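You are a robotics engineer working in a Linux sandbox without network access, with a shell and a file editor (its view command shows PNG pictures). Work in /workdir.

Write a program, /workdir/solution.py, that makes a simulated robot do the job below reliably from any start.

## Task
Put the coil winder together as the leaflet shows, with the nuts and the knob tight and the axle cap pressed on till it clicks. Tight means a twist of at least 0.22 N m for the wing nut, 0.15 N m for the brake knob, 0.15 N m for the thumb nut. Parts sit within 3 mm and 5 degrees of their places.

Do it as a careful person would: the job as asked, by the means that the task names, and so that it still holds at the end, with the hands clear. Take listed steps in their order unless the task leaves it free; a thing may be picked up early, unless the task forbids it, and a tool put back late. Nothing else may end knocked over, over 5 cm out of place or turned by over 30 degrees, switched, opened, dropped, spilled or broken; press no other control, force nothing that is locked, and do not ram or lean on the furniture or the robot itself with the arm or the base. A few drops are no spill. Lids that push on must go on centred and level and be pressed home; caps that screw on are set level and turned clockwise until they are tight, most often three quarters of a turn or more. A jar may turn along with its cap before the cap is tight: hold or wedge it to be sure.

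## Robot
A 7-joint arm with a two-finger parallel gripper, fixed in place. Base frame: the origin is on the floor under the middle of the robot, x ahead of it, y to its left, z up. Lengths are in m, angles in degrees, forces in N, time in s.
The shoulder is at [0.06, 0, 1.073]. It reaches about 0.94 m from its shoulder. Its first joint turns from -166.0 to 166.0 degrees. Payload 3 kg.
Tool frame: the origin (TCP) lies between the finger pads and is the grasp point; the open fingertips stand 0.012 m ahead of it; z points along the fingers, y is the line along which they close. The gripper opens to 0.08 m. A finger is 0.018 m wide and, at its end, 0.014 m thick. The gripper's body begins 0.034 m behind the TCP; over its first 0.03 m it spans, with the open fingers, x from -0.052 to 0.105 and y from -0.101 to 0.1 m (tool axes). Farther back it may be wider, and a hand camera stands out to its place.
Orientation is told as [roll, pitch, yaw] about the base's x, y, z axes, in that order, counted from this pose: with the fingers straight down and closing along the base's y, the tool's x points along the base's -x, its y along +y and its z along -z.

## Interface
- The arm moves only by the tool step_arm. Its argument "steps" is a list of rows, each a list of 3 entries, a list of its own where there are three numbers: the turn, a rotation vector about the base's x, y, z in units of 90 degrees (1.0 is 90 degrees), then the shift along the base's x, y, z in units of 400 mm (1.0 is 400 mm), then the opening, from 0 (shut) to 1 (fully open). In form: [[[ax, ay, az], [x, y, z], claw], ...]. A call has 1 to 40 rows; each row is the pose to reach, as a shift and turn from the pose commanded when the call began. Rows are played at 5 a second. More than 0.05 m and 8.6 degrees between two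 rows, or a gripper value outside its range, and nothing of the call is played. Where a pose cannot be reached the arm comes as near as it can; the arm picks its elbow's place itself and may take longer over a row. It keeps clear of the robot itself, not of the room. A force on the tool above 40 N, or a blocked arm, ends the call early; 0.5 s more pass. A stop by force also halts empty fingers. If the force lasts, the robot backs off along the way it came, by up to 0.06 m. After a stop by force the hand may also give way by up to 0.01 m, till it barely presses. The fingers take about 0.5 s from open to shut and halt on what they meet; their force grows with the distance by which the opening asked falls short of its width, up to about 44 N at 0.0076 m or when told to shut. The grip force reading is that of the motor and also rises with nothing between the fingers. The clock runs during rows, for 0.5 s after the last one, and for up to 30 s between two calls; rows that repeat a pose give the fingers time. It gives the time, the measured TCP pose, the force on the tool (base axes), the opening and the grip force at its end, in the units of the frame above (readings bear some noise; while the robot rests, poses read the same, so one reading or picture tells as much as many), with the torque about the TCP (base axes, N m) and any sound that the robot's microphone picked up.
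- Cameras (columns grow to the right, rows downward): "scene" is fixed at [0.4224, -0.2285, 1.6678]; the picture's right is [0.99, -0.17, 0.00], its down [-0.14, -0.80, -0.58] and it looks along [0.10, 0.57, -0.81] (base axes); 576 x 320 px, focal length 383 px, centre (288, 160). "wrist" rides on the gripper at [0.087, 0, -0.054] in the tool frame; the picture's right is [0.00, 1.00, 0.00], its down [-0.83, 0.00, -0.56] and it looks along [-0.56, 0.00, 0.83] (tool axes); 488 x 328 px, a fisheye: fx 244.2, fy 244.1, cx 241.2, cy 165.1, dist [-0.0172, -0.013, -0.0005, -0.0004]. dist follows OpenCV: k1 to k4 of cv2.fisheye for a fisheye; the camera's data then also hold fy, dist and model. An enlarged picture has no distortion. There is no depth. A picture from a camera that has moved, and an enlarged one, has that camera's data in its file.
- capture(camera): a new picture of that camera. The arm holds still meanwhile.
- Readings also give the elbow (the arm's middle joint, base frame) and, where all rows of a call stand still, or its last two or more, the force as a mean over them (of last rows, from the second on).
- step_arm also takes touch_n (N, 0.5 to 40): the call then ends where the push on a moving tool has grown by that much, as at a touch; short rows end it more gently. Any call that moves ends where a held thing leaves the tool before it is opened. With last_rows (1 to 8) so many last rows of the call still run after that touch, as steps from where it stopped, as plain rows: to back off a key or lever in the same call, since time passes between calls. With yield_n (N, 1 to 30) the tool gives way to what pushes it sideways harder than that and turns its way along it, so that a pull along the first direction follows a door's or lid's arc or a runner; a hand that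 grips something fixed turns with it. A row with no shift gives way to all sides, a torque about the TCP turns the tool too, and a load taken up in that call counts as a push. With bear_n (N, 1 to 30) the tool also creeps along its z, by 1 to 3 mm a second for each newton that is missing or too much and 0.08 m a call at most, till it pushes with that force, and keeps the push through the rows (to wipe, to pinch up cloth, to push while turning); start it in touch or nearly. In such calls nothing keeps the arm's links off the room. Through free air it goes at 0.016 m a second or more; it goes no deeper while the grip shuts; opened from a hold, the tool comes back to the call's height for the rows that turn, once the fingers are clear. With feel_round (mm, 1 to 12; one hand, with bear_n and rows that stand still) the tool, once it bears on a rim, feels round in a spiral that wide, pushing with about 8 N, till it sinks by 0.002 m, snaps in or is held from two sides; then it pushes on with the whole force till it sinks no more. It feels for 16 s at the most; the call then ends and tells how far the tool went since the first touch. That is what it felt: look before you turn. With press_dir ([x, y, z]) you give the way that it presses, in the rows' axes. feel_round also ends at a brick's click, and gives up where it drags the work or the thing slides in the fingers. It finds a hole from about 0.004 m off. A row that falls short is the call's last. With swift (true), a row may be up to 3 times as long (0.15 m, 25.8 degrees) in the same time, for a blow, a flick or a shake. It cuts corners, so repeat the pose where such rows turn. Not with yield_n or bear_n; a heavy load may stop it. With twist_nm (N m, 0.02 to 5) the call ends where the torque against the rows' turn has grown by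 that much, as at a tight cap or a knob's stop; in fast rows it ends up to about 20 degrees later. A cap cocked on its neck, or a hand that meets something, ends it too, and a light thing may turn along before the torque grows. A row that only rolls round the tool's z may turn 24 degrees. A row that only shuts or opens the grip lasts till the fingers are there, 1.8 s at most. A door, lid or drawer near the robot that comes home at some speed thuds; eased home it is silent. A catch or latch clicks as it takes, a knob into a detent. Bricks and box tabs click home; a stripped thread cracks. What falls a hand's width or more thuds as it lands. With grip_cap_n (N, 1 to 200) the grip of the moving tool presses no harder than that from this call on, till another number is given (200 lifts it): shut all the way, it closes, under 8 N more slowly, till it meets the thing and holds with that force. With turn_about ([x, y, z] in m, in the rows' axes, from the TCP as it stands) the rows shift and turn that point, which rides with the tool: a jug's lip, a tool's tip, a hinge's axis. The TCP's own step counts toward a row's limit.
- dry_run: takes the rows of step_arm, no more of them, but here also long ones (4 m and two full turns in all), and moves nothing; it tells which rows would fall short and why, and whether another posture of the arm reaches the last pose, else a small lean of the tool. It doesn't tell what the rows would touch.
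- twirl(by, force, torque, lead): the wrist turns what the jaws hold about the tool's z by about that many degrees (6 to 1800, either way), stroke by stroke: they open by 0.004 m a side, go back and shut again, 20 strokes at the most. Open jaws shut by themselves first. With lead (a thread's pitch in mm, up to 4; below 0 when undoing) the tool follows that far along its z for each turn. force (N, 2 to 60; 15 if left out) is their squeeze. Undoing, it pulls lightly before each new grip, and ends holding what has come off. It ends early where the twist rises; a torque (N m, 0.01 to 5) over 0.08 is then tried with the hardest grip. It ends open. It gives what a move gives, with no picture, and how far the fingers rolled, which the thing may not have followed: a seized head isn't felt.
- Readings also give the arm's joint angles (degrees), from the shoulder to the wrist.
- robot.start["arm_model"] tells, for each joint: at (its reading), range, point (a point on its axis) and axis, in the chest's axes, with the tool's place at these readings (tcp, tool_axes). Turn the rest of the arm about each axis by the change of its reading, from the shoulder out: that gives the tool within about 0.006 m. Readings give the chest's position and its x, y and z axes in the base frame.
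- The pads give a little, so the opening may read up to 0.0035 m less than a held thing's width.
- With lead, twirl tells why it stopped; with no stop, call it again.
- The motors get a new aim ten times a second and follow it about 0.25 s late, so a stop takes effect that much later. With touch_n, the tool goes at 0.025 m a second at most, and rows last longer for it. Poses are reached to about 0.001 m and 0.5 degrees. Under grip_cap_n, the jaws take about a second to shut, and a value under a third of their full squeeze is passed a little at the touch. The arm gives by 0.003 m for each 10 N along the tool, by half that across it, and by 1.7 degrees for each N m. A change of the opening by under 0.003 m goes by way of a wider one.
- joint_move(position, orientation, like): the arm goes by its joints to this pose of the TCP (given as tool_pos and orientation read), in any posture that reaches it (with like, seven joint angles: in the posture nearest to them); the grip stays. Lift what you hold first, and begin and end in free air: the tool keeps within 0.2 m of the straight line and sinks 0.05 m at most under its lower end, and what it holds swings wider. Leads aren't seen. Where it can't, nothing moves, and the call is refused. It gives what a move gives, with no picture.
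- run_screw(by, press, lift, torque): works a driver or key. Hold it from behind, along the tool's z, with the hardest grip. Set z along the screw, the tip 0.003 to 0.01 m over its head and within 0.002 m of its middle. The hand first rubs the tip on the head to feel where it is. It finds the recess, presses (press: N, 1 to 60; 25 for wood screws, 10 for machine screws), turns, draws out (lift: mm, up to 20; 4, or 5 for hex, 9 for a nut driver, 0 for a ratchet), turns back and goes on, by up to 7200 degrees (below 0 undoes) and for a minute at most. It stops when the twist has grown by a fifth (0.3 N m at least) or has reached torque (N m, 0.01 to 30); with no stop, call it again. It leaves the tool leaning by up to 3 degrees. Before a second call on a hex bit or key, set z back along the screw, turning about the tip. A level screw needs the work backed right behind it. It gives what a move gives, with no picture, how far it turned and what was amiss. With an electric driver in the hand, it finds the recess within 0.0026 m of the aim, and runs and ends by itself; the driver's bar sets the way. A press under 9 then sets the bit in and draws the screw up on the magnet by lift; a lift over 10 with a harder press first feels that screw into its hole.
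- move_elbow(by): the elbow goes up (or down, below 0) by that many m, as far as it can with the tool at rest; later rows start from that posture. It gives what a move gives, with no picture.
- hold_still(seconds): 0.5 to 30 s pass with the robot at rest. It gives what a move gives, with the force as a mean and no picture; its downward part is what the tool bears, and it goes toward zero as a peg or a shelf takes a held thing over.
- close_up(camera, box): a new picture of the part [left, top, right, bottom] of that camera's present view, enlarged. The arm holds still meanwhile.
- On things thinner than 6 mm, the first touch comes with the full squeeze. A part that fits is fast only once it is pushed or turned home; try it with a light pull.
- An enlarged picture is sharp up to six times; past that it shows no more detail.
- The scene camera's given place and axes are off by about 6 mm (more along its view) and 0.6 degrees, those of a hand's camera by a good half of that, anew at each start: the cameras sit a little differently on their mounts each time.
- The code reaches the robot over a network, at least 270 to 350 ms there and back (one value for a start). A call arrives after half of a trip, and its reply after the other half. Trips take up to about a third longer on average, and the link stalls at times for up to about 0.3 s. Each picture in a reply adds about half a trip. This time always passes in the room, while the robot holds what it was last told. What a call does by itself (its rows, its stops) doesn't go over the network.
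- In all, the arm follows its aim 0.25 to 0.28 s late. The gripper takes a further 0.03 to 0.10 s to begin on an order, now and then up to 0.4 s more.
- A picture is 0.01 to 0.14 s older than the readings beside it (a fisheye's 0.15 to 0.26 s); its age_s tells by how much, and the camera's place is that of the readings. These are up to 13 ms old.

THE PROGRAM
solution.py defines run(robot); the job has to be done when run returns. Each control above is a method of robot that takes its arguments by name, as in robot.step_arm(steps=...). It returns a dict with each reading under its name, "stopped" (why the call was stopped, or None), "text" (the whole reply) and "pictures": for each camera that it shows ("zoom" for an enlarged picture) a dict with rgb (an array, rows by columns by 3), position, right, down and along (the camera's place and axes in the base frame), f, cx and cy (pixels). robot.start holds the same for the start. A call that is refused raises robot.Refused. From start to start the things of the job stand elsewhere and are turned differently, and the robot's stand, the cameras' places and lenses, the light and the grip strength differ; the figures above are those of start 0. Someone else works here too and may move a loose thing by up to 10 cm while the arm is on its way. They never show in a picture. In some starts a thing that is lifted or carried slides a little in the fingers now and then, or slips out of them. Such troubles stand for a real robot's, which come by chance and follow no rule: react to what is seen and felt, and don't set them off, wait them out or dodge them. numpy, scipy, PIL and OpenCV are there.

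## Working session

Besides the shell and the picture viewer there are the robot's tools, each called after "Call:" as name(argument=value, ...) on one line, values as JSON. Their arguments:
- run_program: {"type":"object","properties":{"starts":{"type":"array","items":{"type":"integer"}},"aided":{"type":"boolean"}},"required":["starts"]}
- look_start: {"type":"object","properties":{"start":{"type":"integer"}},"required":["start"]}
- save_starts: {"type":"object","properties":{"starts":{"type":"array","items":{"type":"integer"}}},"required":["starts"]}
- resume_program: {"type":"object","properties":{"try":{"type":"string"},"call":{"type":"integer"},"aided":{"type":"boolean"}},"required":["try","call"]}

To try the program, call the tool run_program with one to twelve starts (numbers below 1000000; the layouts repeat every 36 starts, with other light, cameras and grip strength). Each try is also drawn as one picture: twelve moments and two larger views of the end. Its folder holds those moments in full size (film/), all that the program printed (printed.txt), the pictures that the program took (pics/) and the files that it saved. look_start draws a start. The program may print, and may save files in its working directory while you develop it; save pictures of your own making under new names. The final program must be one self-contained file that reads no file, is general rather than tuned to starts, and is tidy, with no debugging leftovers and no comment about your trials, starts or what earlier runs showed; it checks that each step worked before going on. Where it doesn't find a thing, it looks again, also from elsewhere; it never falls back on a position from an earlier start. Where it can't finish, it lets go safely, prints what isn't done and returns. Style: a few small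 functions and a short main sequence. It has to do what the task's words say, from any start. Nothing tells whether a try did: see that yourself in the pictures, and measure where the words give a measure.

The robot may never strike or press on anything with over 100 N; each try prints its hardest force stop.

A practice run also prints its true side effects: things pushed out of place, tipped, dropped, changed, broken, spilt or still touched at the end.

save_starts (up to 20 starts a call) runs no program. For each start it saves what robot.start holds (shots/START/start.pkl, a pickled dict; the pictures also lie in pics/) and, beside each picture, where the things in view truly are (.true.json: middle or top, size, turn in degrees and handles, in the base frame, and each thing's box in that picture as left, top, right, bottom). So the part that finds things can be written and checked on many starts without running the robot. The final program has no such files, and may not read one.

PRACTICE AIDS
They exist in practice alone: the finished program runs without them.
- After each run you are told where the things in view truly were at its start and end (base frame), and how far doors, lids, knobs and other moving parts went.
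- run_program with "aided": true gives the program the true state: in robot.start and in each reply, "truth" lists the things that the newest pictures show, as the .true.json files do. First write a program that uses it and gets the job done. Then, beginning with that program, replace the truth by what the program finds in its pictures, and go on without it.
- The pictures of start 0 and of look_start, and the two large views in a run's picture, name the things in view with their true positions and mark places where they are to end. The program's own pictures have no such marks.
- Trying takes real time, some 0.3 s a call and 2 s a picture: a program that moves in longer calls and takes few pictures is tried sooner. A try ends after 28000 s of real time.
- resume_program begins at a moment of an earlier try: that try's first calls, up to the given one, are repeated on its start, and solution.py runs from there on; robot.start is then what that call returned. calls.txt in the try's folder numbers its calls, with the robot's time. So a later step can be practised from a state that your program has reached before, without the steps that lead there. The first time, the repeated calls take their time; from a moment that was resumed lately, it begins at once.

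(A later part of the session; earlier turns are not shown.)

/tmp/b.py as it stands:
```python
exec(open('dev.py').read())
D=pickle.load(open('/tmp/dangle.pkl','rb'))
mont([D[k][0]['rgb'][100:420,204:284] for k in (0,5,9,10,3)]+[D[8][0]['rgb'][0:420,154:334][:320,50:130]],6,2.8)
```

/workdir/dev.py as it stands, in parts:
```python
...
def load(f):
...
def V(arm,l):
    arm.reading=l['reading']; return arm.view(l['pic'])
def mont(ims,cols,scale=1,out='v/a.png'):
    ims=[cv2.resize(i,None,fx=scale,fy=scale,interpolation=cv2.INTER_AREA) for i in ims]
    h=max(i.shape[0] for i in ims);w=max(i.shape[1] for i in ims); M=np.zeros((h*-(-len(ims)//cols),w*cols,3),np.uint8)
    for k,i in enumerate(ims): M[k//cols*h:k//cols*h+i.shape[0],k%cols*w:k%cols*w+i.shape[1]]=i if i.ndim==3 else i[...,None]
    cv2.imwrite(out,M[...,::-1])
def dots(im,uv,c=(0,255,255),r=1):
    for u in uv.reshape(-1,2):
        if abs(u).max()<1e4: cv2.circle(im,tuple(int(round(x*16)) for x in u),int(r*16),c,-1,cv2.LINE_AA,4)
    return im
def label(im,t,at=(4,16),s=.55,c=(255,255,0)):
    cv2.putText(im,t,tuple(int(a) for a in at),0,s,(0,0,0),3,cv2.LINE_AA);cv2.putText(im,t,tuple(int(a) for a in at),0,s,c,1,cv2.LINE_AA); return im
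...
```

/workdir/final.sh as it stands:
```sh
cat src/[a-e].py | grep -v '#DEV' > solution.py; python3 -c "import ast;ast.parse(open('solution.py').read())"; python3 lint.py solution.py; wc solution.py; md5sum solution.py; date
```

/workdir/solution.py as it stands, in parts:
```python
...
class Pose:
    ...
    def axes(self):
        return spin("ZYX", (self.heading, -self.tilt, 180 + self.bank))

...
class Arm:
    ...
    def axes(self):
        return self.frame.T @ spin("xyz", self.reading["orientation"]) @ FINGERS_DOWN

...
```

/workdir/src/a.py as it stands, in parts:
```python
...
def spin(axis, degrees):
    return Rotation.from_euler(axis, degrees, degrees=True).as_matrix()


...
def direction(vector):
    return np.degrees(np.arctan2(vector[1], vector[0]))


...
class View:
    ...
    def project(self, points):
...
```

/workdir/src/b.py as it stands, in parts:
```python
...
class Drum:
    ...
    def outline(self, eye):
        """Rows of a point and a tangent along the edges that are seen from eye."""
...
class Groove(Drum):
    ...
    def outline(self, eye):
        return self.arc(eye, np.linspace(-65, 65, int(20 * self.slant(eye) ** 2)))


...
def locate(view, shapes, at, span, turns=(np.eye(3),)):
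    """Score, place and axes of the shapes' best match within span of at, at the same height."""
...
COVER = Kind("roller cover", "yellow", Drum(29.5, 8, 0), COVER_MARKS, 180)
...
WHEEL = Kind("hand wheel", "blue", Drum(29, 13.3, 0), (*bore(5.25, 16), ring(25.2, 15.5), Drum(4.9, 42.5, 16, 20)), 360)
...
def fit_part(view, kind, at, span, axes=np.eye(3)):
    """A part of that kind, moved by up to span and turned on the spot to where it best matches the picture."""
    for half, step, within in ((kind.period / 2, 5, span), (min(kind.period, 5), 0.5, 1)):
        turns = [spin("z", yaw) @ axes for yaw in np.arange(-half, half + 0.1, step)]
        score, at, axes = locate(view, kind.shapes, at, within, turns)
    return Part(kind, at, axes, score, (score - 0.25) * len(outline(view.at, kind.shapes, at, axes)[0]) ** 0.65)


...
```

```bash
cd /workdir && cat > t23.py <<'E'
exec(open('dev.py').read())
arm,L=load('runs/037_start314/log.pkl')
ims=[]
for l in L:
    for t,kw in l.get('notes',[]):
        if 'wheel' in t and 'at' in kw and 'pic' in l:
            v=V(arm,l); im=v.rgb.copy()
            pts=outline(v.at,WHEEL.shapes,kw['at'],kw['axes'])[0]
            dots(im,v.project(pts)); label(im,f"{l['i']} {t[:22]} yaw {direction(kw['axes'][:,0]):.1f}")
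            ims.append(im)
            sc=[locate(v,WHEEL.shapes,kw['at'],1,[spin('z',y)@kw['axes']])[0] for y in range(-12,13,2)]
            print(l['i'],t,np.round(sc,3))
mont(ims,3,0.8)
E
python3 t23.py
```

```text
974 hover hand wheel 0.44 [-0.6 -0.6 0. ] 220.0 0 [0.36 0.36 0.38 0.38 0.38 0.41 0.44 0.39 0.38 0.38 0.37 0.36 0.35]
994 hover hand wheel 0.4 [ 0.8 -0. 0. ] 218.42 0 [0.38 0.39 0.41 0.44 0.38 0.38 0.39 0.38 0.36 0.35 0.36 0.35 0.35]
999 held hand wheel 0.25 [0.7 0.1 0. ] 57.3 [0.25 0.26 0.3  0.31 0.25 0.25 0.25 0.25 0.25 0.24 0.24 0.24 0.24]
1006 held hand wheel 0.21 [ 0. -0.1 0. ] 57.3 [0.22 0.22 0.27 0.28 0.21 0.21 0.2  0.2  0.2  0.2  0.2  0.19 0.2 ]
1014 check hand wheel 0.4 [ 0. -0.3 0. ] -6.5 [0.3  0.32 0.32 0.34 0.33 0.34 0.4  0.35 0.34 0.33 0.32 0.32 0.3 ]
```

View /workdir/v/a.png

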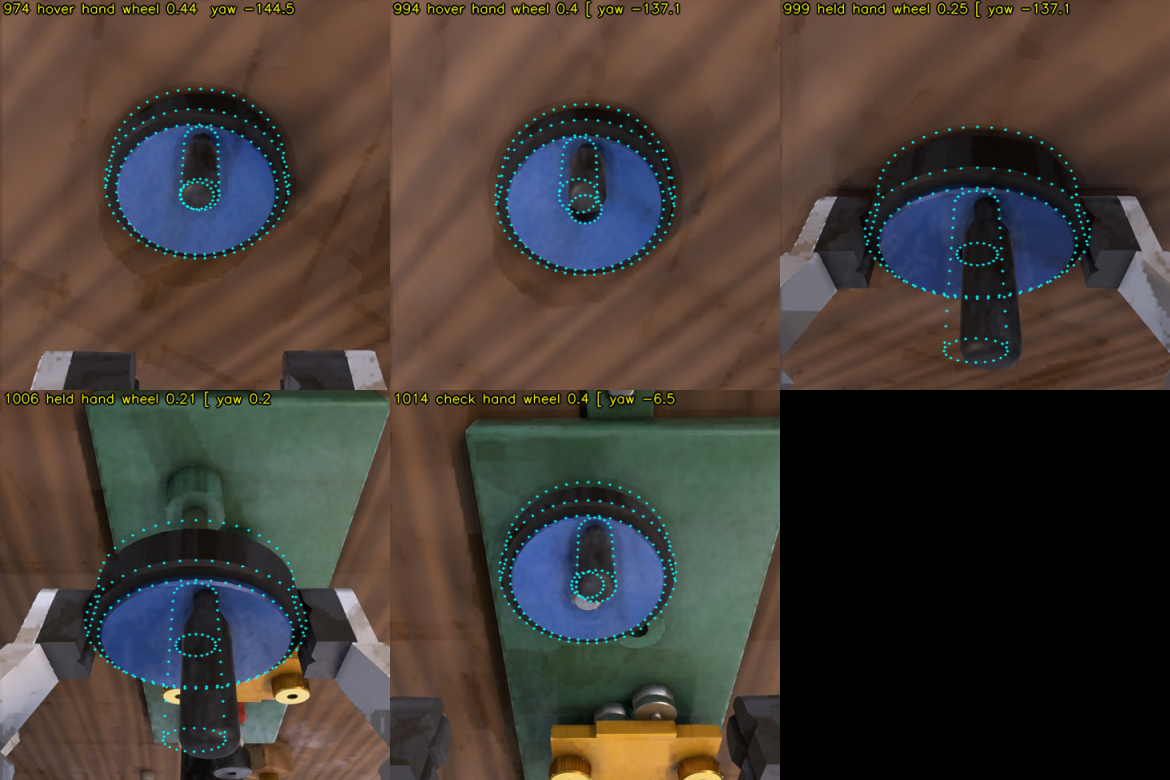

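```bash
cd /workdir && cat > t24.py <<'E'
exec(open('dev.py').read())
for f in sorted(glob.glob('runs/03[5-7]*/log.pkl')):
    arm,L=load(f)
    out=[]
    for l in L:
        for t,kw in l.get('notes',[]):
            if t.startswith(('hover','held','check')) and ('wheel' in t or 'cover' in t) and 'at' in kw and 'pic' in l:
                k=WHEEL if 'wheel' in t else COVER
                v=V(arm,l)
                s,at,ax=locate(v,k.shapes,kw['at'],1,[spin('z',y)@kw['axes'] for y in np.arange(-25,25.1,.5)])
                out.append(f"{t[:5]}{k.name[-5:][0]} {direction((ax@kw['axes'].T)[:,0]):.1f}"+(f"({direction(ax[:,0]):.1f})" if t.startswith('check') else ''))
    print(f.split('/')[1],' | '.join(out),flush=True)
E
timeout 550 python3 t24.py
```

```text
035_start21 
035_start23 hoverc -0.0 | held c -0.0 | held c -0.0 | checkc 0.0(0.5)
036_start21 
036_start216 hoverc 0.0 | held c -0.0 | held c -0.0 | checkc 0.0(0.0) | hoverw -0.0 | hoverw 0.0 | held w 0.0 | held w 0.0 | checkw 0.0(0.0)
036_start217 hoverc 0.0 | held c 0.0 | held c -0.0 | checkc 0.0(0.0) | hoverw -0.0 | held w 0.0 | held w 0.0 | checkw 0.0(0.0)
036_start218 hoverc -0.0 | held c 0.0 | held c -0.0 | checkc 0.0(0.0) | hoverw -0.0 | held w 0.0 | held w -0.5 | checkw 0.0(0.0)
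036_start220 hoverc -0.0 | held c -0.0 | held c 0.0 | checkc -0.0(-0.5) | hoverw 0.0 | held w 0.5 | held w -0.0 | checkw 0.0(0.5)
036_start223 hoverc -0.0 | hoverc 0.0 | held c -0.0 | held c 0.0 | checkc 0.0(0.0) | hoverw -0.0 | held w 0.5 | held w -0.5 | checkw 0.0(-1.0)
036_start229 hoverc 0.0 | hoverc 0.0 | held c -0.0 | held c 0.0 | checkc 0.0(0.0) | hoverw -0.0 | held w 1.0 | held w -0.5 | checkw 0.0(0.5)
036_start23 hoverc -0.0 | held c 0.0 | held c -0.0 | checkc 0.0(0.0) | hoverw 0.5 | held w 1.0 | held w -0.5 | checkw -0.0(-0.5)
036_start237 hoverc 0.0 | held c -0.0 | held c 0.0 | checkc 0.0(0.0) | hoverw -0.0 | held w -0.0 | held w -0.5 | checkw 0.0(0.0)
036_start239 
036_start241 hoverc 0.0 | held c -0.0 | held c 0.0 | checkc 0.0(0.0) | hoverw 0.0 | hoverw 0.0 | hoverw 0.0 | hoverw -0.0 | held w -0.0 | held w -0.0 | checkw 0.5(0.5)
036_start29 hoverc -0.0 | held c -0.0 | held c 0.0 | checkc 0.0(0.0)
037_start239 hoverc -0.0 | held c 0.0 | held c -0.0 | checkc 0.0(0.0) | hoverw -0.0 | held w 1.0 | held w -1.0 | checkw 0.0(0.5)
037_start29 hoverc -0.0 | held c -0.0 | held c -0.0 | checkc 0.0(0.0) | hoverw 0.0 | held w 0.5 | held w 0.0 | checkw 0.0(0.0)
037_start303 hoverc 0.0 | held c 0.0 | hoverc 0.0 | held c 0.0 | held c 0.0 | checkc 0.0(0.0) | hoverw -0.0 | held w 0.0 | held w 0.0 | checkw 0.0(0.0)
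037_start305 hoverc 0.0 | held c -0.0 | held c -0.0 | checkc -0.0(-0.5) | hoverw 0.0 | hoverw 0.0 | held w -1.0 | held w 0.5 | checkw -0.0(-0.5)
037_start306 hoverc 0.0 | held c -0.0 | held c -0.0 | checkc 0.0(0.5) | hoverw 0.0 | hoverw 0.0 | held w 0.5 | held w -0.0 | checkw 0.0(0.0)
037_start308 hoverc -0.0 | held c 0.0 | held c -0.0 | checkc 0.0(0.0) | hoverw 0.0 | held w -0.5 | held w -0.0 | checkw 0.0(0.0)
037_start309 hoverc 0.0 | held c -0.0 | held c 0.0 | checkc 0.0(0.5) | hoverw 0.0 | hoverw 0.0 | held w -0.0 | held w 0.5 | checkw 0.0(0.0)
037_start310 hoverc -0.0 | held c -0.0 | held c -0.0 | checkc 0.0(0.0) | hoverw -0.0 | held w -1.0 | held w -1.0 | checkw 0.0(-1.0)
037_start311 hoverc -0.0 | held c 0.0 | hoverc 0.0 | held c 0.0 | hoverc 0.0 | held c 0.0 | held c 0.0 | checkc 0.0(0.0) | hoverw 0.5 | held w 0.0 | held w -0.5 | checkw 0.0(0.5)
037_start312 hoverc 0.0 | held c -0.0 | held c -0.0 | checkc -0.0(-0.5) | hoverw -0.0 | held w -1.0 | held w 0.0 | checkw 0.0(-1.0)
037_start314 hoverc 0.0 | held c 0.5 | hoverc -0.0 | held c -0.0 | held c 0.0 | checkc 0.0(0.0) | hoverw -0.5 | hoverw -6.5 | held w -6.5 | held w -6.0 | checkw -0.0(-6.5)
037_start315 hoverc -0.0 | held c -0.0 | held c 0.0 | checkc 0.0(0.0) | hoverw -0.0 | held w 0.0 | held w -0.5 | checkw -0.0(-0.5)
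```

```bash
cd /workdir && sed -i 's/(min(kind.period, 5), 0.5, 1)/(min(kind.period, 12), 0.5, 1)/' src/b.py && grep -n "min(kind.period" src/b.py && cat > t25.py <<'E'
exec(open('dev.py').read())
arm,L=load('runs/037_start314/log.pkl')
l=L[994]; v=V(arm,l)
for y in (-141.6,-139,-146,-143):
    t=time.time(); p=fit_part(v,WHEEL,np.array([340.,60,0]),6,spin('z',y)); print(y,direction(p.axes[:,0]),p.score,time.time()-t)
E
python3 t25.py; sh final.sh; grep -n "note(\|REC\|snapshot\|DEV\|truth\|open(" solution.py; cp solution.py old/solution038.py; rm -rf old/src038; cp -r src old/src038
```

```text
224:    for half, step, within in ((kind.period / 2, 5, span), (min(kind.period, 12), 0.5, 1)):
-141.6 -143.6 0.4530861451686511 0.9648547172546387
-139 -143.5 0.45161372878665534 0.9044585227966309
-146 -143.5 0.45263037178474874 0.9198243618011475
-143 -143.5 0.4507743090286498 0.9238781929016113
undefined set()
unused {None, '_', '__init__'}
 1539  9061 70909 solution.py
1ea16cf791ecd88a587d9f65a12ee7de  solution.py
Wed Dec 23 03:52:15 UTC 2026
```

Call:
run_program(starts=[32,33,34,35,400,403,407,410,414,417,419,425], aided=false)

```text
start 32: the program ran to its end; ended at 1511 s after 906 calls; force stops 0; side effects: none; picture: runs/038_start32/film.png
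truly, at the start (base frame, m): cork disc middle [0.806, 0.123, 0.744], turned 123.0 degrees; wire spool middle [0.292, 0.849, 0.765], turned 108.0 degrees; felt pad middle [0.435, 0.746, 0.744], turned -164.0 degrees; felt pad middle [0.465, 0.254, 0.744], turned 173.0 degrees; steel spring middle [0.387, 0.312, 0.75], turned 84.0 degrees; grooved roller middle [0.264, 0.552, 0.746], turned -108.0 degrees; grooved roller middle [0.639, 0.162, 0.746], turned -36.0 degrees; grooved roller middle [0.553, 0.201, 0.746], turned 47.0 degrees; grooved roller middle [0.527, 0.289, 0.746], turned 12.0 degrees; grooved roller middle [0.34, 0.462, 0.746], turned 31.0 degrees; roller cover middle [0.412, 0.368, 0.744], turned 39.0 degrees; hand wheel middle [0.804, 0.274, 0.762], turned -174.0 degrees; winding mandrel middle [0.309, 0.672, 0.81], turned -61.0 degrees; wing nut middle [0.367, 0.794, 0.75], turned 169.0 degrees; brake knob middle [0.076, 0.621, 0.746], turned 165.0 degrees; thumb nut middle [0.232, 0.677, 0.744], turned 19.0 degrees
truly, at the end (base frame, m): wire spool middle [0.428, 0.547, 0.789], turned 103.0 degrees; felt pad middle [0.464, 0.495, 0.768], turned 170.0 degrees; felt pad middle [0.464, 0.495, 0.76], turned 172.0 degrees; grooved roller middle [0.534, 0.439, 0.762], turned -178.0 degrees; grooved roller middle [0.53, 0.414, 0.762], turned 145.0 degrees; roller cover middle [0.516, 0.443, 0.773], turned -45.0 degrees; hand wheel middle [0.627, 0.365, 0.798], turned -45.0 degrees; winding mandrel middle [0.588, 0.376, 0.82], turned -91.0 degrees; wing nut middle [0.428, 0.548, 0.824], turned 84.0 degrees; brake knob middle [0.464, 0.495, 0.798], turned -96.0 degrees; thumb nut middle [0.54, 0.467, 0.782], turned -171.0 degrees; thumb nut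 middle [0.492, 0.419, 0.782], turned -178.0 degrees; axle cap middle [0.627, 0.366, 0.8], turned 13.0 degrees; coil winder leaflet middle [0.704, 0.639, 0.873], turned -46.0 degrees
The grooved roller: the fingers did not get hold of it.
The thumb nut is tight at 0.30 N m.
The thumb nut is tight at 0.29 N m.
The brake knob is tight at 0.26 N m.
The wing nut: the fingers did not get hold of it.
The wing nut is tight at 0.38 N m.
The coil winder is put together.

start 33: the program ran to its end; ended at 1528 s after 923 calls; force stops 1, the hardest at 40 N; side effects: none; picture: runs/038_start33/film.png
truly, at the start (base frame, m): cork disc middle [0.787, -0.002, 0.744], turned 117.0 degrees; wire spool middle [0.205, 0.396, 0.765], turned -161.0 degrees; felt pad middle [0.324, 0.501, 0.744], turned 75.0 degrees; felt pad middle [0.619, 0.073, 0.744], turned 49.0 degrees; steel spring middle [0.529, 0.257, 0.75], turned -170.0 degrees; grooved roller middle [0.501, 0.216, 0.746], turned -51.0 degrees; grooved roller middle [0.579, 0.453, 0.746], turned -20.0 degrees; grooved roller middle [0.6, 0.151, 0.746], turned -77.0 degrees; grooved roller middle [0.386, 0.346, 0.746], turned -122.0 degrees; grooved roller middle [0.55, 0.106, 0.746], turned -132.0 degrees; roller cover middle [0.739, 0.16, 0.744], turned 147.0 degrees; hand wheel middle [0.417, 0.204, 0.762], turned 121.0 degrees; winding mandrel middle [0.396, 0.661, 0.81], turned -27.0 degrees; wing nut middle [0.215, 0.533, 0.75], turned -147.0 degrees; brake knob middle [0.334, 0.361, 0.746], turned 18.0 degrees; thumb nut middle [0.462, 0.298, 0.744], turned 147.0 degrees
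truly, at the end (base frame, m): wire spool middle [0.428, 0.477, 0.789], turned 179.0 degrees; felt pad middle [0.464, 0.424, 0.76], turned 45.0 degrees; felt pad middle [0.464, 0.425, 0.768], turned 90.0 degrees; grooved roller middle [0.53, 0.344, 0.762], turned 38.0 degrees; grooved roller middle [0.534, 0.368, 0.762], turned -170.0 degrees; grooved roller middle [0.488, 0.386, 0.762], turned -162.0 degrees; roller cover middle [0.516, 0.372, 0.773], turned 135.0 degrees; hand wheel middle [0.628, 0.295, 0.798], turned -45.0 degrees; winding mandrel middle [0.589, 0.306, 0.82], turned -57.0 degrees; wing nut middle [0.428, 0.477, 0.824], turned -96.0 degrees; brake knob middle [0.464, 0.424, 0.798], turned -72.0 degrees; thumb nut middle [0.492, 0.348, 0.782], turned 56.0 degrees; thumb nut middle [0.54, 0.396, 0.782], turned 169.0 degrees; axle cap middle [0.627, 0.295, 0.8], turned -125.0 degrees; coil winder leaflet middle [0.689, 0.558, 0.873], turned -47.0 degrees
The grooved roller: it slipped out of the fingers.
The grooved roller: the fingers did not get hold of it.
The thumb nut is tight at 0.27 N m.
The thumb nut: it slipped out of the fingers.
The thumb nut is tight at 0.26 N m.
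The brake knob is tight at 0.27 N m.
The wing nut is tight at 0.37 N m.
The coil winder is put together.

start 34: the program ran to its end; ended at 1351 s after 848 calls; force stops 0; side effects: none; picture: runs/038_start34/film.png
truly, at the start (base frame, m): cork disc middle [0.397, -0.799, 0.744], turned -124.0 degrees; wire spool middle [0.624, -0.209, 0.765], turned 31.0 degrees; felt pad middle [0.425, -0.26, 0.744], turned -167.0 degrees; felt pad middle [0.264, -0.737, 0.744], turned -84.0 degrees; grooved roller middle [0.419, -0.339, 0.746], turned -151.0 degrees; grooved roller middle [0.348, -0.627, 0.746], turned -37.0 degrees; grooved roller middle [0.175, -0.482, 0.746], turned -130.0 degrees; grooved roller middle [0.282, -0.414, 0.746], turned -98.0 degrees; grooved roller middle [0.34, -0.388, 0.746], turned 177.0 degrees; roller cover middle [0.282, -0.525, 0.744], turned 140.0 degrees; hand wheel middle [0.17, -0.668, 0.762], turned -110.0 degrees; winding mandrel middle [0.71, -0.297, 0.81], turned -126.0 degrees; wing nut middle [0.704, -0.138, 0.75], turned 149.0 degrees; brake knob middle [0.807, -0.1, 0.746], turned 166.0 degrees; thumb nut middle [0.636, -0.12, 0.744], turned -41.0 degrees; thumb nut middle [0.344, -0.451, 0.744], turned 164.0 degrees
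truly, at the end (base frame, m): cork disc middle [0.397, -0.799, 0.744], turned -124.0 degrees; wire spool middle [0.624, -0.209, 0.765], turned 31.0 degrees; felt pad middle [0.566, -0.393, 0.768], turned -168.0 degrees; felt pad middle [0.565, -0.393, 0.76], turned -4.0 degrees; steel spring middle [0.835, -0.419, 0.75], turned 56.0 degrees; grooved roller middle [0.527, -0.417, 0.762], turned -50.0 degrees; grooved roller middle [0.531, -0.442, 0.762], turned 177.0 degrees; roller cover middle [0.513, -0.446, 0.773], turned -135.0 degrees; hand wheel middle [0.17, -0.668, 0.762], turned -110.0 degrees; winding mandrel middle [0.71, -0.297, 0.81], turned -126.0 degrees; wing nut middle [0.704, -0.138, 0.75], turned 149.0 degrees; brake knob middle [0.807, -0.1, 0.746], turned 166.0 degrees; thumb nut middle [0.537, -0.47, 0.782], turned 95.0 degrees; thumb nut middle [0.489, -0.421, 0.782], turned 87.0 degrees; axle cap middle [0.52, -0.296, 0.747], turned -106.0 degrees; wooden block middle [0.71, -0.297, 0.753], turned -126.0 degrees
The roller cover: it slipped out of the fingers.
The roller cover: it slipped out of the fingers.
The thumb nut is tight at 0.21 N m.
The thumb nut is tight at 0.24 N m.
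The steel spring: the fingers cannot get at it.
The steel spring: the fingers cannot get at it.
The steel spring: the fingers cannot get at it.
The steel spring: the fingers cannot get at it.
The steel spring: the fingers cannot get at it.
The steel spring: the fingers cannot get at it.
The steel spring: the fingers cannot get at it.
The steel spring: the fingers cannot get at it.
The steel spring: the fingers cannot get at it.
Stopped: the steel spring could not be fitted. Not done: steel spring, brake knob, cork disc, wire spool, wing nut, hand wheel, axle cap, winding mandrel.

start 35: the program ran to its end; ended at 1329 s after 797 calls; force stops 0; side effects: none; picture: runs/038_start35/film.png
truly, at the start (base frame, m): cork disc middle [0.553, -0.191, 0.744], turned -62.0 degrees; wire spool middle [0.624, 0.339, 0.765], turned -86.0 degrees; felt pad middle [0.71, 0.487, 0.744], turned 36.0 degrees; felt pad middle [0.473, -0.041, 0.744], turned -160.0 degrees; steel spring middle [0.422, -0.057, 0.75], turned 98.0 degrees; grooved roller middle [0.444, 0.456, 0.746], turned -171.0 degrees; grooved roller middle [0.398, -0.123, 0.746], turned -66.0 degrees; grooved roller middle [0.403, 0.066, 0.746], turned -180.0 degrees; grooved roller middle [0.424, -0.019, 0.746], turned 22.0 degrees; grooved roller middle [0.403, 0.358, 0.746], turned -64.0 degrees; roller cover middle [0.709, -0.3, 0.744], turned 69.0 degrees; hand wheel middle [0.639, -0.18, 0.762], turned -101.0 degrees; winding mandrel middle [0.746, 0.344, 0.81], turned -105.0 degrees; wing nut middle [0.557, 0.488, 0.75], turned -20.0 degrees; brake knob middle [0.447, 0.14, 0.746], turned -135.0 degrees; thumb nut middle [0.473, 0.342, 0.744], turned -168.0 degrees
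truly, at the end (base frame, m): wire spool middle [0.59, 0.186, 0.789], turned -96.0 degrees; felt pad middle [0.578, 0.122, 0.76], turned -77.0 degrees; felt pad middle [0.578, 0.122, 0.768], turned -80.0 degrees; grooved roller middle [0.568, 0.078, 0.762], turned -124.0 degrees; grooved roller middle [0.568, 0.018, 0.762], turned -17.0 degrees; roller cover middle [0.578, 0.048, 0.773], turned 90.0 degrees; hand wheel middle [0.602, -0.085, 0.798], turned -90.0 degrees; winding mandrel middle [0.582, -0.05, 0.82], turned -135.0 degrees; wing nut middle [0.59, 0.185, 0.824], turned -127.0 degrees; brake knob middle [0.578, 0.122, 0.798], turned 12.0 degrees; thumb nut middle [0.544, 0.048, 0.782], turned 85.0 degrees; thumb nut middle [0.612, 0.048, 0.782], turned -61.0 degrees; axle cap middle [0.602, -0.085, 0.8], turned -21.0 degrees; coil winder leaflet middle [0.83, 0.052, 0.873], turned -80.0 degrees
The thumb nut is tight at 0.19 N m.
The thumb nut is tight at 0.30 N m.
The brake knob is tight at 0.31 N m.
The wing nut is tight at 0.32 N m.
The coil winder is put together.

start 400: the program ran to its end; ended at 1620 s after 1026 calls; force stops 0; side effects: none; picture: runs/038_start400/film.png
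truly, at the start (base frame, m): cork disc middle [0.777, -0.267, 0.744], turned 117.0 degrees; wire spool middle [0.408, 0.043, 0.765], turned 149.0 degrees; felt pad middle [0.673, 0.029, 0.744], turned -115.0 degrees; felt pad middle [0.472, -0.267, 0.744], turned 116.0 degrees; steel spring middle [0.684, 0.173, 0.75], turned 115.0 degrees; grooved roller middle [0.542, -0.19, 0.746], turned -64.0 degrees; grooved roller middle [0.476, 0.088, 0.746], turned -174.0 degrees; grooved roller middle [0.372, -0.064, 0.746], turned 104.0 degrees; grooved roller middle [0.678, -0.194, 0.746], turned 53.0 degrees; grooved roller middle [0.343, 0.369, 0.746], turned 164.0 degrees; roller cover middle [0.423, -0.356, 0.744], turned -34.0 degrees; hand wheel middle [0.443, -0.165, 0.762], turned -38.0 degrees; winding mandrel middle [0.551, 0.3, 0.81], turned -94.0 degrees; wing nut middle [0.393, 0.171, 0.75], turned 166.0 degrees; brake knob middle [0.552, 0.42, 0.746], turned 16.0 degrees; thumb nut middle [0.369, 0.285, 0.744], turned -114.0 degrees
truly, at the end (base frame, m): wire spool middle [0.589, 0.185, 0.789], turned 159.0 degrees; felt pad middle [0.577, 0.122, 0.76], turned -85.0 degrees; felt pad middle [0.578, 0.122, 0.768], turned -164.0 degrees; grooved roller middle [0.568, 0.078, 0.762], turned 6.0 degrees; grooved roller middle [0.567, 0.018, 0.762], turned 85.0 degrees; roller cover middle [0.578, 0.048, 0.773], turned 90.0 degrees; hand wheel middle [0.602, -0.084, 0.798], turned -90.0 degrees; winding mandrel middle [0.582, -0.05, 0.82], turned -134.0 degrees; wing nut middle [0.59, 0.185, 0.824], turned -130.0 degrees; brake knob middle [0.578, 0.122, 0.798], turned -24.0 degrees; thumb nut middle [0.612, 0.048, 0.782], turned 24.0 degrees; thumb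 nut middle [0.544, 0.048, 0.782], turned -3.0 degrees; axle cap middle [0.602, -0.085, 0.8], turned -83.0 degrees; coil winder leaflet middle [0.845, 0.119, 0.873], turned -93.0 degrees; wooden block middle [0.551, 0.3, 0.753], turned -94.0 degrees
The grooved roller: it has slid in the fingers.
The thumb nut: the fingers did not get hold of it.
The thumb nut is tight at 0.19 N m.
The thumb nut is tight at 0.23 N m.
The brake knob is tight at 0.25 N m.
The wing nut is tight at 0.36 N m.
The coil winder is put together.

start 403: the program ran to its end; ended at 1477 s after 897 calls; force stops 0; side effects: none; picture: runs/038_start403/film.png
truly, at the start (base frame, m): cork disc middle [0.427, 0.292, 0.744], turned -77.0 degrees; wire spool middle [0.349, 0.358, 0.765], turned -177.0 degrees; felt pad middle [0.272, 0.455, 0.744], turned 34.0 degrees; felt pad middle [0.556, 0.1, 0.744], turned 73.0 degrees; steel spring middle [0.236, 0.665, 0.75], turned 1.0 degrees; grooved roller middle [0.525, 0.485, 0.746], turned -165.0 degrees; grooved roller middle [0.194, 0.415, 0.746], turned -144.0 degrees; grooved roller middle [0.554, 0.165, 0.746], turned -151.0 degrees; grooved roller middle [0.5, 0.182, 0.746], turned -41.0 degrees; grooved roller middle [0.264, 0.513, 0.746], turned 164.0 degrees; roller cover middle [0.82, 0.315, 0.744], turned -152.0 degrees; hand wheel middle [0.63, 0.255, 0.762], turned 96.0 degrees; winding mandrel middle [0.189, 0.648, 0.81], turned -44.0 degrees; wing nut middle [0.363, 0.662, 0.75], turned -65.0 degrees; brake knob middle [0.274, 0.625, 0.746], turned 77.0 degrees; thumb nut middle [0.159, 0.515, 0.744], turned 43.0 degrees
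truly, at the end (base frame, m): wire spool middle [0.357, 0.548, 0.789], turned -167.0 degrees; felt pad middle [0.393, 0.495, 0.768], turned 33.0 degrees; felt pad middle [0.393, 0.495, 0.76], turned 141.0 degrees; grooved roller middle [0.46, 0.414, 0.762], turned 175.0 degrees; grooved roller middle [0.417, 0.456, 0.762], turned 78.0 degrees; roller cover middle [0.445, 0.443, 0.773], turned -45.0 degrees; hand wheel middle [0.556, 0.366, 0.798], turned -45.0 degrees; winding mandrel middle [0.517, 0.376, 0.82], turned -83.0 degrees; wing nut middle [0.357, 0.548, 0.824], turned -85.0 degrees; brake knob middle [0.393, 0.495, 0.798], turned 11.0 degrees; thumb nut middle [0.421, 0.419, 0.782], turned -67.0 degrees; thumb nut middle [0.47, 0.467, 0.782], turned 17.0 degrees; axle cap middle [0.556, 0.366, 0.8], turned 121.0 degrees; coil winder leaflet middle [0.651, 0.568, 0.873], turned -40.0 degrees
The grooved roller: it slipped out of the fingers.
The thumb nut is tight at 0.26 N m.
The thumb nut is tight at 0.25 N m.
The steel spring: it slipped out of the fingers.
The brake knob is tight at 0.28 N m.
The wing nut is tight at 0.35 N m.
The hand wheel: it does not lie as it seemed to.
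The coil winder is put together.

start 407: the program ran to its end; ended at 1415 s after 877 calls; force stops 0; side effects: none; picture: runs/038_start407/film.png
truly, at the start (base frame, m): cork disc middle [0.377, -0.228, 0.744], turned -113.0 degrees; wire spool middle [0.524, 0.316, 0.765], turned -26.0 degrees; felt pad middle [0.525, 0.191, 0.744], turned 13.0 degrees; felt pad middle [0.354, -0.395, 0.744], turned 72.0 degrees; steel spring middle [0.357, 0.129, 0.75], turned -118.0 degrees; grooved roller middle [0.424, -0.105, 0.746], turned 162.0 degrees; grooved roller middle [0.446, -0.161, 0.746], turned 66.0 degrees; grooved roller middle [0.437, -0.001, 0.746], turned 91.0 degrees; grooved roller middle [0.383, 0.016, 0.746], turned -11.0 degrees; grooved roller middle [0.678, 0.128, 0.746], turned 173.0 degrees; roller cover middle [0.549, -0.473, 0.744], turned 123.0 degrees; hand wheel middle [0.578, -0.324, 0.762], turned 27.0 degrees; winding mandrel middle [0.611, 0.325, 0.81], turned -93.0 degrees; wing nut middle [0.43, 0.145, 0.75], turned 172.0 degrees; brake knob middle [0.677, 0.056, 0.746], turned -138.0 degrees; thumb nut middle [0.497, 0.239, 0.744], turned 170.0 degrees
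truly, at the end (base frame, m): wire spool middle [0.59, 0.086, 0.789], turned -56.0 degrees; felt pad middle [0.578, 0.022, 0.768], turned 44.0 degrees; felt pad middle [0.578, 0.022, 0.76], turned 142.0 degrees; grooved roller middle [0.568, -0.022, 0.762], turned 15.0 degrees; grooved roller middle [0.568, -0.082, 0.762], turned 33.0 degrees; roller cover middle [0.579, -0.052, 0.773], turned 90.0 degrees; hand wheel middle [0.602, -0.185, 0.798], turned -90.0 degrees; winding mandrel middle [0.582, -0.15, 0.82], turned -144.0 degrees; wing nut middle [0.59, 0.085, 0.824], turned -142.0 degrees; brake knob middle [0.578, 0.022, 0.798], turned -81.0 degrees; thumb nut middle [0.612, -0.052, 0.782], turned 12.0 degrees; thumb nut middle [0.544, -0.052, 0.782], turned -166.0 degrees; axle cap middle [0.602, -0.185, 0.8], turned 150.0 degrees; coil winder leaflet middle [0.849, -0.01, 0.873], turned -101.0 degrees
The thumb nut: the fingers did not get hold of it.
The thumb nut is tight at 0.24 N m.
The thumb nut is tight at 0.22 N m.
The brake knob is tight at 0.27 N m.
The wing nut is tight at 0.33 N m.
The coil winder is put together.

start 410: the program ran to its end; ended at 1400 s after 855 calls; force stops 0; side effects: none; picture: runs/038_start410/film.png
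truly, at the start (base frame, m): cork disc middle [0.617, 0.145, 0.744], turned -67.0 degrees; wire spool middle [0.053, 0.706, 0.765], turned 27.0 degrees; felt pad middle [0.208, 0.471, 0.744], turned -72.0 degrees; felt pad middle [0.658, 0.338, 0.744], turned -142.0 degrees; steel spring middle [0.268, 0.772, 0.75], turned -20.0 degrees; grooved roller middle [0.196, 0.569, 0.746], turned -153.0 degrees; grooved roller middle [0.148, 0.384, 0.746], turned 2.0 degrees; grooved roller middle [0.616, 0.266, 0.746], turned 49.0 degrees; grooved roller middle [0.595, 0.053, 0.746], turned -170.0 degrees; grooved roller middle [0.396, 0.587, 0.746], turned -20.0 degrees; roller cover middle [0.478, 0.151, 0.744], turned 153.0 degrees; hand wheel middle [0.417, 0.213, 0.762], turned 46.0 degrees; winding mandrel middle [0.171, 0.669, 0.81], turned -76.0 degrees; wing nut middle [0.165, 0.441, 0.75], turned -63.0 degrees; brake knob middle [0.259, 0.341, 0.746], turned 154.0 degrees; thumb nut middle [0.249, 0.615, 0.744], turned 170.0 degrees
truly, at the end (base frame, m): wire spool middle [0.322, 0.513, 0.789], turned -3.0 degrees; felt pad middle [0.358, 0.46, 0.76], turned -132.0 degrees; felt pad middle [0.358, 0.459, 0.768], turned -103.0 degrees; grooved roller middle [0.424, 0.379, 0.762], turned -68.0 degrees; grooved roller middle [0.382, 0.421, 0.762], turned 161.0 degrees; roller cover middle [0.41, 0.407, 0.773], turned 135.0 degrees; hand wheel middle [0.521, 0.33, 0.798], turned -45.0 degrees; winding mandrel middle [0.482, 0.341, 0.82], turned -116.0 degrees; wing nut middle [0.322, 0.513, 0.824], turned -87.0 degrees; brake knob middle [0.358, 0.46, 0.798], turned 135.0 degrees; thumb nut middle [0.434, 0.431, 0.782], turned 80.0 degrees; thumb nut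 middle [0.386, 0.383, 0.782], turned -174.0 degrees; axle cap middle [0.521, 0.33, 0.8], turned -69.0 degrees; coil winder leaflet middle [0.564, 0.616, 0.873], turned -45.0 degrees
The thumb nut is tight at 0.27 N m.
The thumb nut: the fingers did not get hold of it.
The thumb nut is tight at 0.24 N m.
The brake knob is tight at 0.27 N m.
The wing nut is tight at 0.37 N m.
The coil winder is put together.

start 414: the program ran to its end; ended at 1423 s after 827 calls; force stops 0; side effects: none; picture: runs/038_start414/film.png
truly, at the start (base frame, m): cork disc middle [0.828, 0.229, 0.744], turned 119.0 degrees; wire spool middle [0.296, 0.448, 0.765], turned 31.0 degrees; felt pad middle [0.338, 0.192, 0.744], turned 48.0 degrees; felt pad middle [0.477, 0.253, 0.744], turned 0.0 degrees; grooved roller middle [0.562, 0.196, 0.746], turned -125.0 degrees; grooved roller middle [0.581, 0.029, 0.746], turned -31.0 degrees; grooved roller middle [0.721, 0.138, 0.746], turned 51.0 degrees; grooved roller middle [0.462, 0.162, 0.746], turned -67.0 degrees; grooved roller middle [0.411, 0.287, 0.746], turned 58.0 degrees; roller cover middle [0.816, 0.027, 0.744], turned -40.0 degrees; hand wheel middle [0.814, 0.355, 0.762], turned 26.0 degrees; winding mandrel middle [0.231, 0.582, 0.81], turned -33.0 degrees; wing nut middle [0.208, 0.499, 0.75], turned -170.0 degrees; brake knob middle [0.153, 0.591, 0.746], turned -86.0 degrees; thumb nut middle [0.362, 0.352, 0.744], turned -39.0 degrees; thumb nut middle [0.644, 0.359, 0.744], turned 12.0 degrees
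truly, at the end (base frame, m): wire spool middle [0.428, 0.477, 0.789], turned 21.0 degrees; felt pad middle [0.464, 0.424, 0.76], turned 58.0 degrees; felt pad middle [0.464, 0.424, 0.768], turned 49.0 degrees; grooved roller middle [0.53, 0.343, 0.762], turned -45.0 degrees; grooved roller middle [0.488, 0.386, 0.762], turned -51.0 degrees; roller cover middle [0.516, 0.372, 0.773], turned -45.0 degrees; hand wheel middle [0.627, 0.295, 0.798], turned -45.0 degrees; winding mandrel middle [0.588, 0.306, 0.82], turned -73.0 degrees; wing nut middle [0.428, 0.477, 0.824], turned 77.0 degrees; brake knob middle [0.464, 0.424, 0.798], turned -153.0 degrees; thumb nut middle [0.492, 0.348, 0.782], turned -68.0 degrees; thumb nut middle [0.54, 0.396, 0.782], turned -79.0 degrees; axle cap middle [0.627, 0.295, 0.8], turned 133.0 degrees; coil winder leaflet middle [0.612, 0.61, 0.873], turned -40.0 degrees
The thumb nut is tight at 0.24 N m.
The thumb nut is tight at 0.27 N m.
The brake knob is tight at 0.26 N m.
The wing nut is tight at 0.33 N m.
The coil winder is put together.

start 417: the program ran to its end; ended at 1709 s after 1072 calls; force stops 0; side effects: none; picture: runs/038_start417/film.png
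truly, at the start (base frame, m): cork disc middle [0.549, -0.387, 0.744], turned 151.0 degrees; wire spool middle [0.49, 0.299, 0.765], turned -168.0 degrees; felt pad middle [0.311, 0.291, 0.744], turned 80.0 degrees; felt pad middle [0.321, -0.268, 0.744], turned 114.0 degrees; steel spring middle [0.512, 0.387, 0.75], turned -51.0 degrees; grooved roller middle [0.647, 0.241, 0.746], turned 83.0 degrees; grooved roller middle [0.345, -0.067, 0.746], turned -11.0 degrees; grooved roller middle [0.426, 0.082, 0.746], turned 101.0 degrees; grooved roller middle [0.438, 0.193, 0.746], turned 114.0 degrees; grooved roller middle [0.698, -0.175, 0.746], turned 81.0 degrees; roller cover middle [0.453, -0.325, 0.744], turned -17.0 degrees; hand wheel middle [0.412, -0.167, 0.762], turned -98.0 degrees; winding mandrel middle [0.612, 0.354, 0.81], turned -102.0 degrees; wing nut middle [0.316, 0.158, 0.75], turned 58.0 degrees; brake knob middle [0.757, 0.399, 0.746], turned 101.0 degrees; thumb nut middle [0.451, 0.412, 0.744], turned 91.0 degrees
truly, at the end (base frame, m): wire spool middle [0.54, 0.185, 0.789], turned -178.0 degrees; felt pad middle [0.528, 0.122, 0.768], turned 60.0 degrees; felt pad middle [0.528, 0.122, 0.76], turned 174.0 degrees; grooved roller middle [0.518, 0.018, 0.762], turned 143.0 degrees; grooved roller middle [0.518, 0.078, 0.762], turned 24.0 degrees; roller cover middle [0.528, 0.048, 0.773], turned 90.0 degrees; hand wheel middle [0.552, -0.085, 0.798], turned -90.0 degrees; winding mandrel middle [0.532, -0.05, 0.82], turned -142.0 degrees; wing nut middle [0.54, 0.185, 0.824], turned 53.0 degrees; brake knob middle [0.528, 0.122, 0.798], turned 46.0 degrees; thumb nut middle [0.494, 0.048, 0.782], turned -138.0 degrees; thumb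 nut middle [0.562, 0.048, 0.782], turned 1.0 degrees; axle cap middle [0.552, -0.085, 0.8], turned -125.0 degrees; coil winder leaflet middle [0.784, 0.121, 0.873], turned -88.0 degrees
The thumb nut is tight at 0.19 N m.
The thumb nut is tight at 0.19 N m.
The brake knob is tight at 0.24 N m.
The wing nut is tight at 0.38 N m.
The coil winder is put together.

start 419: the program ran to its end; ended at 1617 s after 1039 calls; force stops 0; side effects: none; picture: runs/038_start419/film.png
truly, at the start (base frame, m): cork disc middle [0.243, -0.665, 0.744], turned -51.0 degrees; wire spool middle [0.533, -0.05, 0.765], turned -56.0 degrees; felt pad middle [0.333, -0.241, 0.744], turned -28.0 degrees; felt pad middle [0.101, -0.621, 0.744], turned 65.0 degrees; steel spring middle [0.537, -0.2, 0.75], turned 69.0 degrees; grooved roller middle [0.558, -0.315, 0.746], turned 87.0 degrees; grooved roller middle [0.213, -0.318, 0.746], turned 170.0 degrees; grooved roller middle [0.145, -0.368, 0.746], turned -139.0 degrees; grooved roller middle [0.182, -0.394, 0.746], turned -137.0 degrees; grooved roller middle [0.135, -0.51, 0.746], turned -56.0 degrees; roller cover middle [-0.067, -0.538, 0.744], turned 154.0 degrees; hand wheel middle [0.213, -0.565, 0.762], turned 79.0 degrees; winding mandrel middle [0.64, -0.287, 0.81], turned -141.0 degrees; wing nut middle [0.628, -0.041, 0.75], turned -127.0 degrees; brake knob middle [0.265, -0.165, 0.746], turned 60.0 degrees; thumb nut middle [0.472, -0.118, 0.744], turned -63.0 degrees
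truly, at the end (base frame, m): wire spool middle [0.478, -0.286, 0.789], turned -86.0 degrees; felt pad middle [0.424, -0.323, 0.768], turned 2.0 degrees; felt pad middle [0.424, -0.323, 0.76], turned 125.0 degrees; grooved roller middle [0.343, -0.389, 0.762], turned -56.0 degrees; grooved roller middle [0.369, -0.392, 0.762], turned 140.0 degrees; roller cover middle [0.372, -0.375, 0.773], turned -135.0 degrees; hand wheel middle [0.294, -0.486, 0.798], turned -135.0 degrees; winding mandrel middle [0.305, -0.447, 0.82], turned -170.0 degrees; brake knob middle [0.424, -0.323, 0.798], turned -39.0 degrees; thumb nut middle [0.348, -0.351, 0.782], turned 145.0 degrees; thumb nut middle [0.396, -0.399, 0.782], turned 180.0 degrees; axle cap middle [0.295, -0.486, 0.8], turned -110.0 degrees; coil winder leaflet middle [0.529, -0.574, 0.873], turned -143.0 degrees; wooden block middle [0.64, -0.287, 0.753], turned -141.0 degrees
The thumb nut is tight at 0.18 N m.
The thumb nut is tight at 0.19 N m.
The brake knob is tight at 0.25 N m.
The wing nut is tight at 0.34 N m.
The coil winder is put together.

start 425: the program ran to its end; ended at 1616 s after 1017 calls; force stops 0; side effects: none; picture: runs/038_start425/film.png
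truly, at the start (base frame, m): cork disc middle [0.702, -0.448, 0.744], turned 13.0 degrees; wire spool middle [0.407, 0.124, 0.765], turned -56.0 degrees; felt pad middle [0.717, 0.337, 0.744], turned 103.0 degrees; felt pad middle [0.428, -0.289, 0.744], turned 70.0 degrees; steel spring middle [0.431, -0.007, 0.75], turned -128.0 degrees; grooved roller middle [0.43, -0.214, 0.746], turned -34.0 degrees; grooved roller middle [0.72, -0.186, 0.746], turned 87.0 degrees; grooved roller middle [0.442, -0.091, 0.746], turned -23.0 degrees; grooved roller middle [0.72, -0.027, 0.746], turned -170.0 degrees; grooved roller middle [0.672, 0.022, 0.746], turned -36.0 degrees; roller cover middle [0.475, -0.444, 0.744], turned 27.0 degrees; hand wheel middle [0.576, -0.381, 0.762], turned -15.0 degrees; winding mandrel middle [0.568, 0.315, 0.81], turned -64.0 degrees; wing nut middle [0.691, 0.457, 0.75], turned -78.0 degrees; brake knob middle [0.41, 0.334, 0.746], turned 117.0 degrees; thumb nut middle [0.553, 0.248, 0.744], turned 63.0 degrees
truly, at the end (base frame, m): wire spool middle [0.59, 0.135, 0.789], turned -66.0 degrees; felt pad middle [0.578, 0.072, 0.76], turned 64.0 degrees; felt pad middle [0.578, 0.072, 0.768], turned 120.0 degrees; grooved roller middle [0.568, 0.028, 0.762], turned 96.0 degrees; grooved roller middle [0.568, -0.032, 0.762], turned -103.0 degrees; roller cover middle [0.578, -0.002, 0.773], turned 90.0 degrees; hand wheel middle [0.602, -0.135, 0.798], turned -90.0 degrees; winding mandrel middle [0.582, -0.1, 0.82], turned -104.0 degrees; wing nut middle [0.59, 0.135, 0.824], turned -133.0 degrees; brake knob middle [0.578, 0.072, 0.798], turned -21.0 degrees; thumb nut middle [0.544, -0.002, 0.782], turned -72.0 degrees; thumb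 nut middle [0.612, -0.002, 0.782], turned 164.0 degrees; axle cap middle [0.602, -0.135, 0.8], turned -124.0 degrees; coil winder leaflet middle [0.851, 0.044, 0.873], turned -92.0 degrees
The grooved roller: it has slid in the fingers.
The thumb nut is tight at 0.23 N m.
The thumb nut: it slipped out of the fingers.
The thumb nut: it has slid in the fingers.
The thumb nut: it slipped out of the fingers.
The thumb nut is tight at 0.23 N m.
The brake knob: the fingers did not get hold of it.
The brake knob is tight at 0.29 N m.
The wing nut: it has slid in the fingers.
The wing nut is tight at 0.42 N m.
The coil winder is put together.
```

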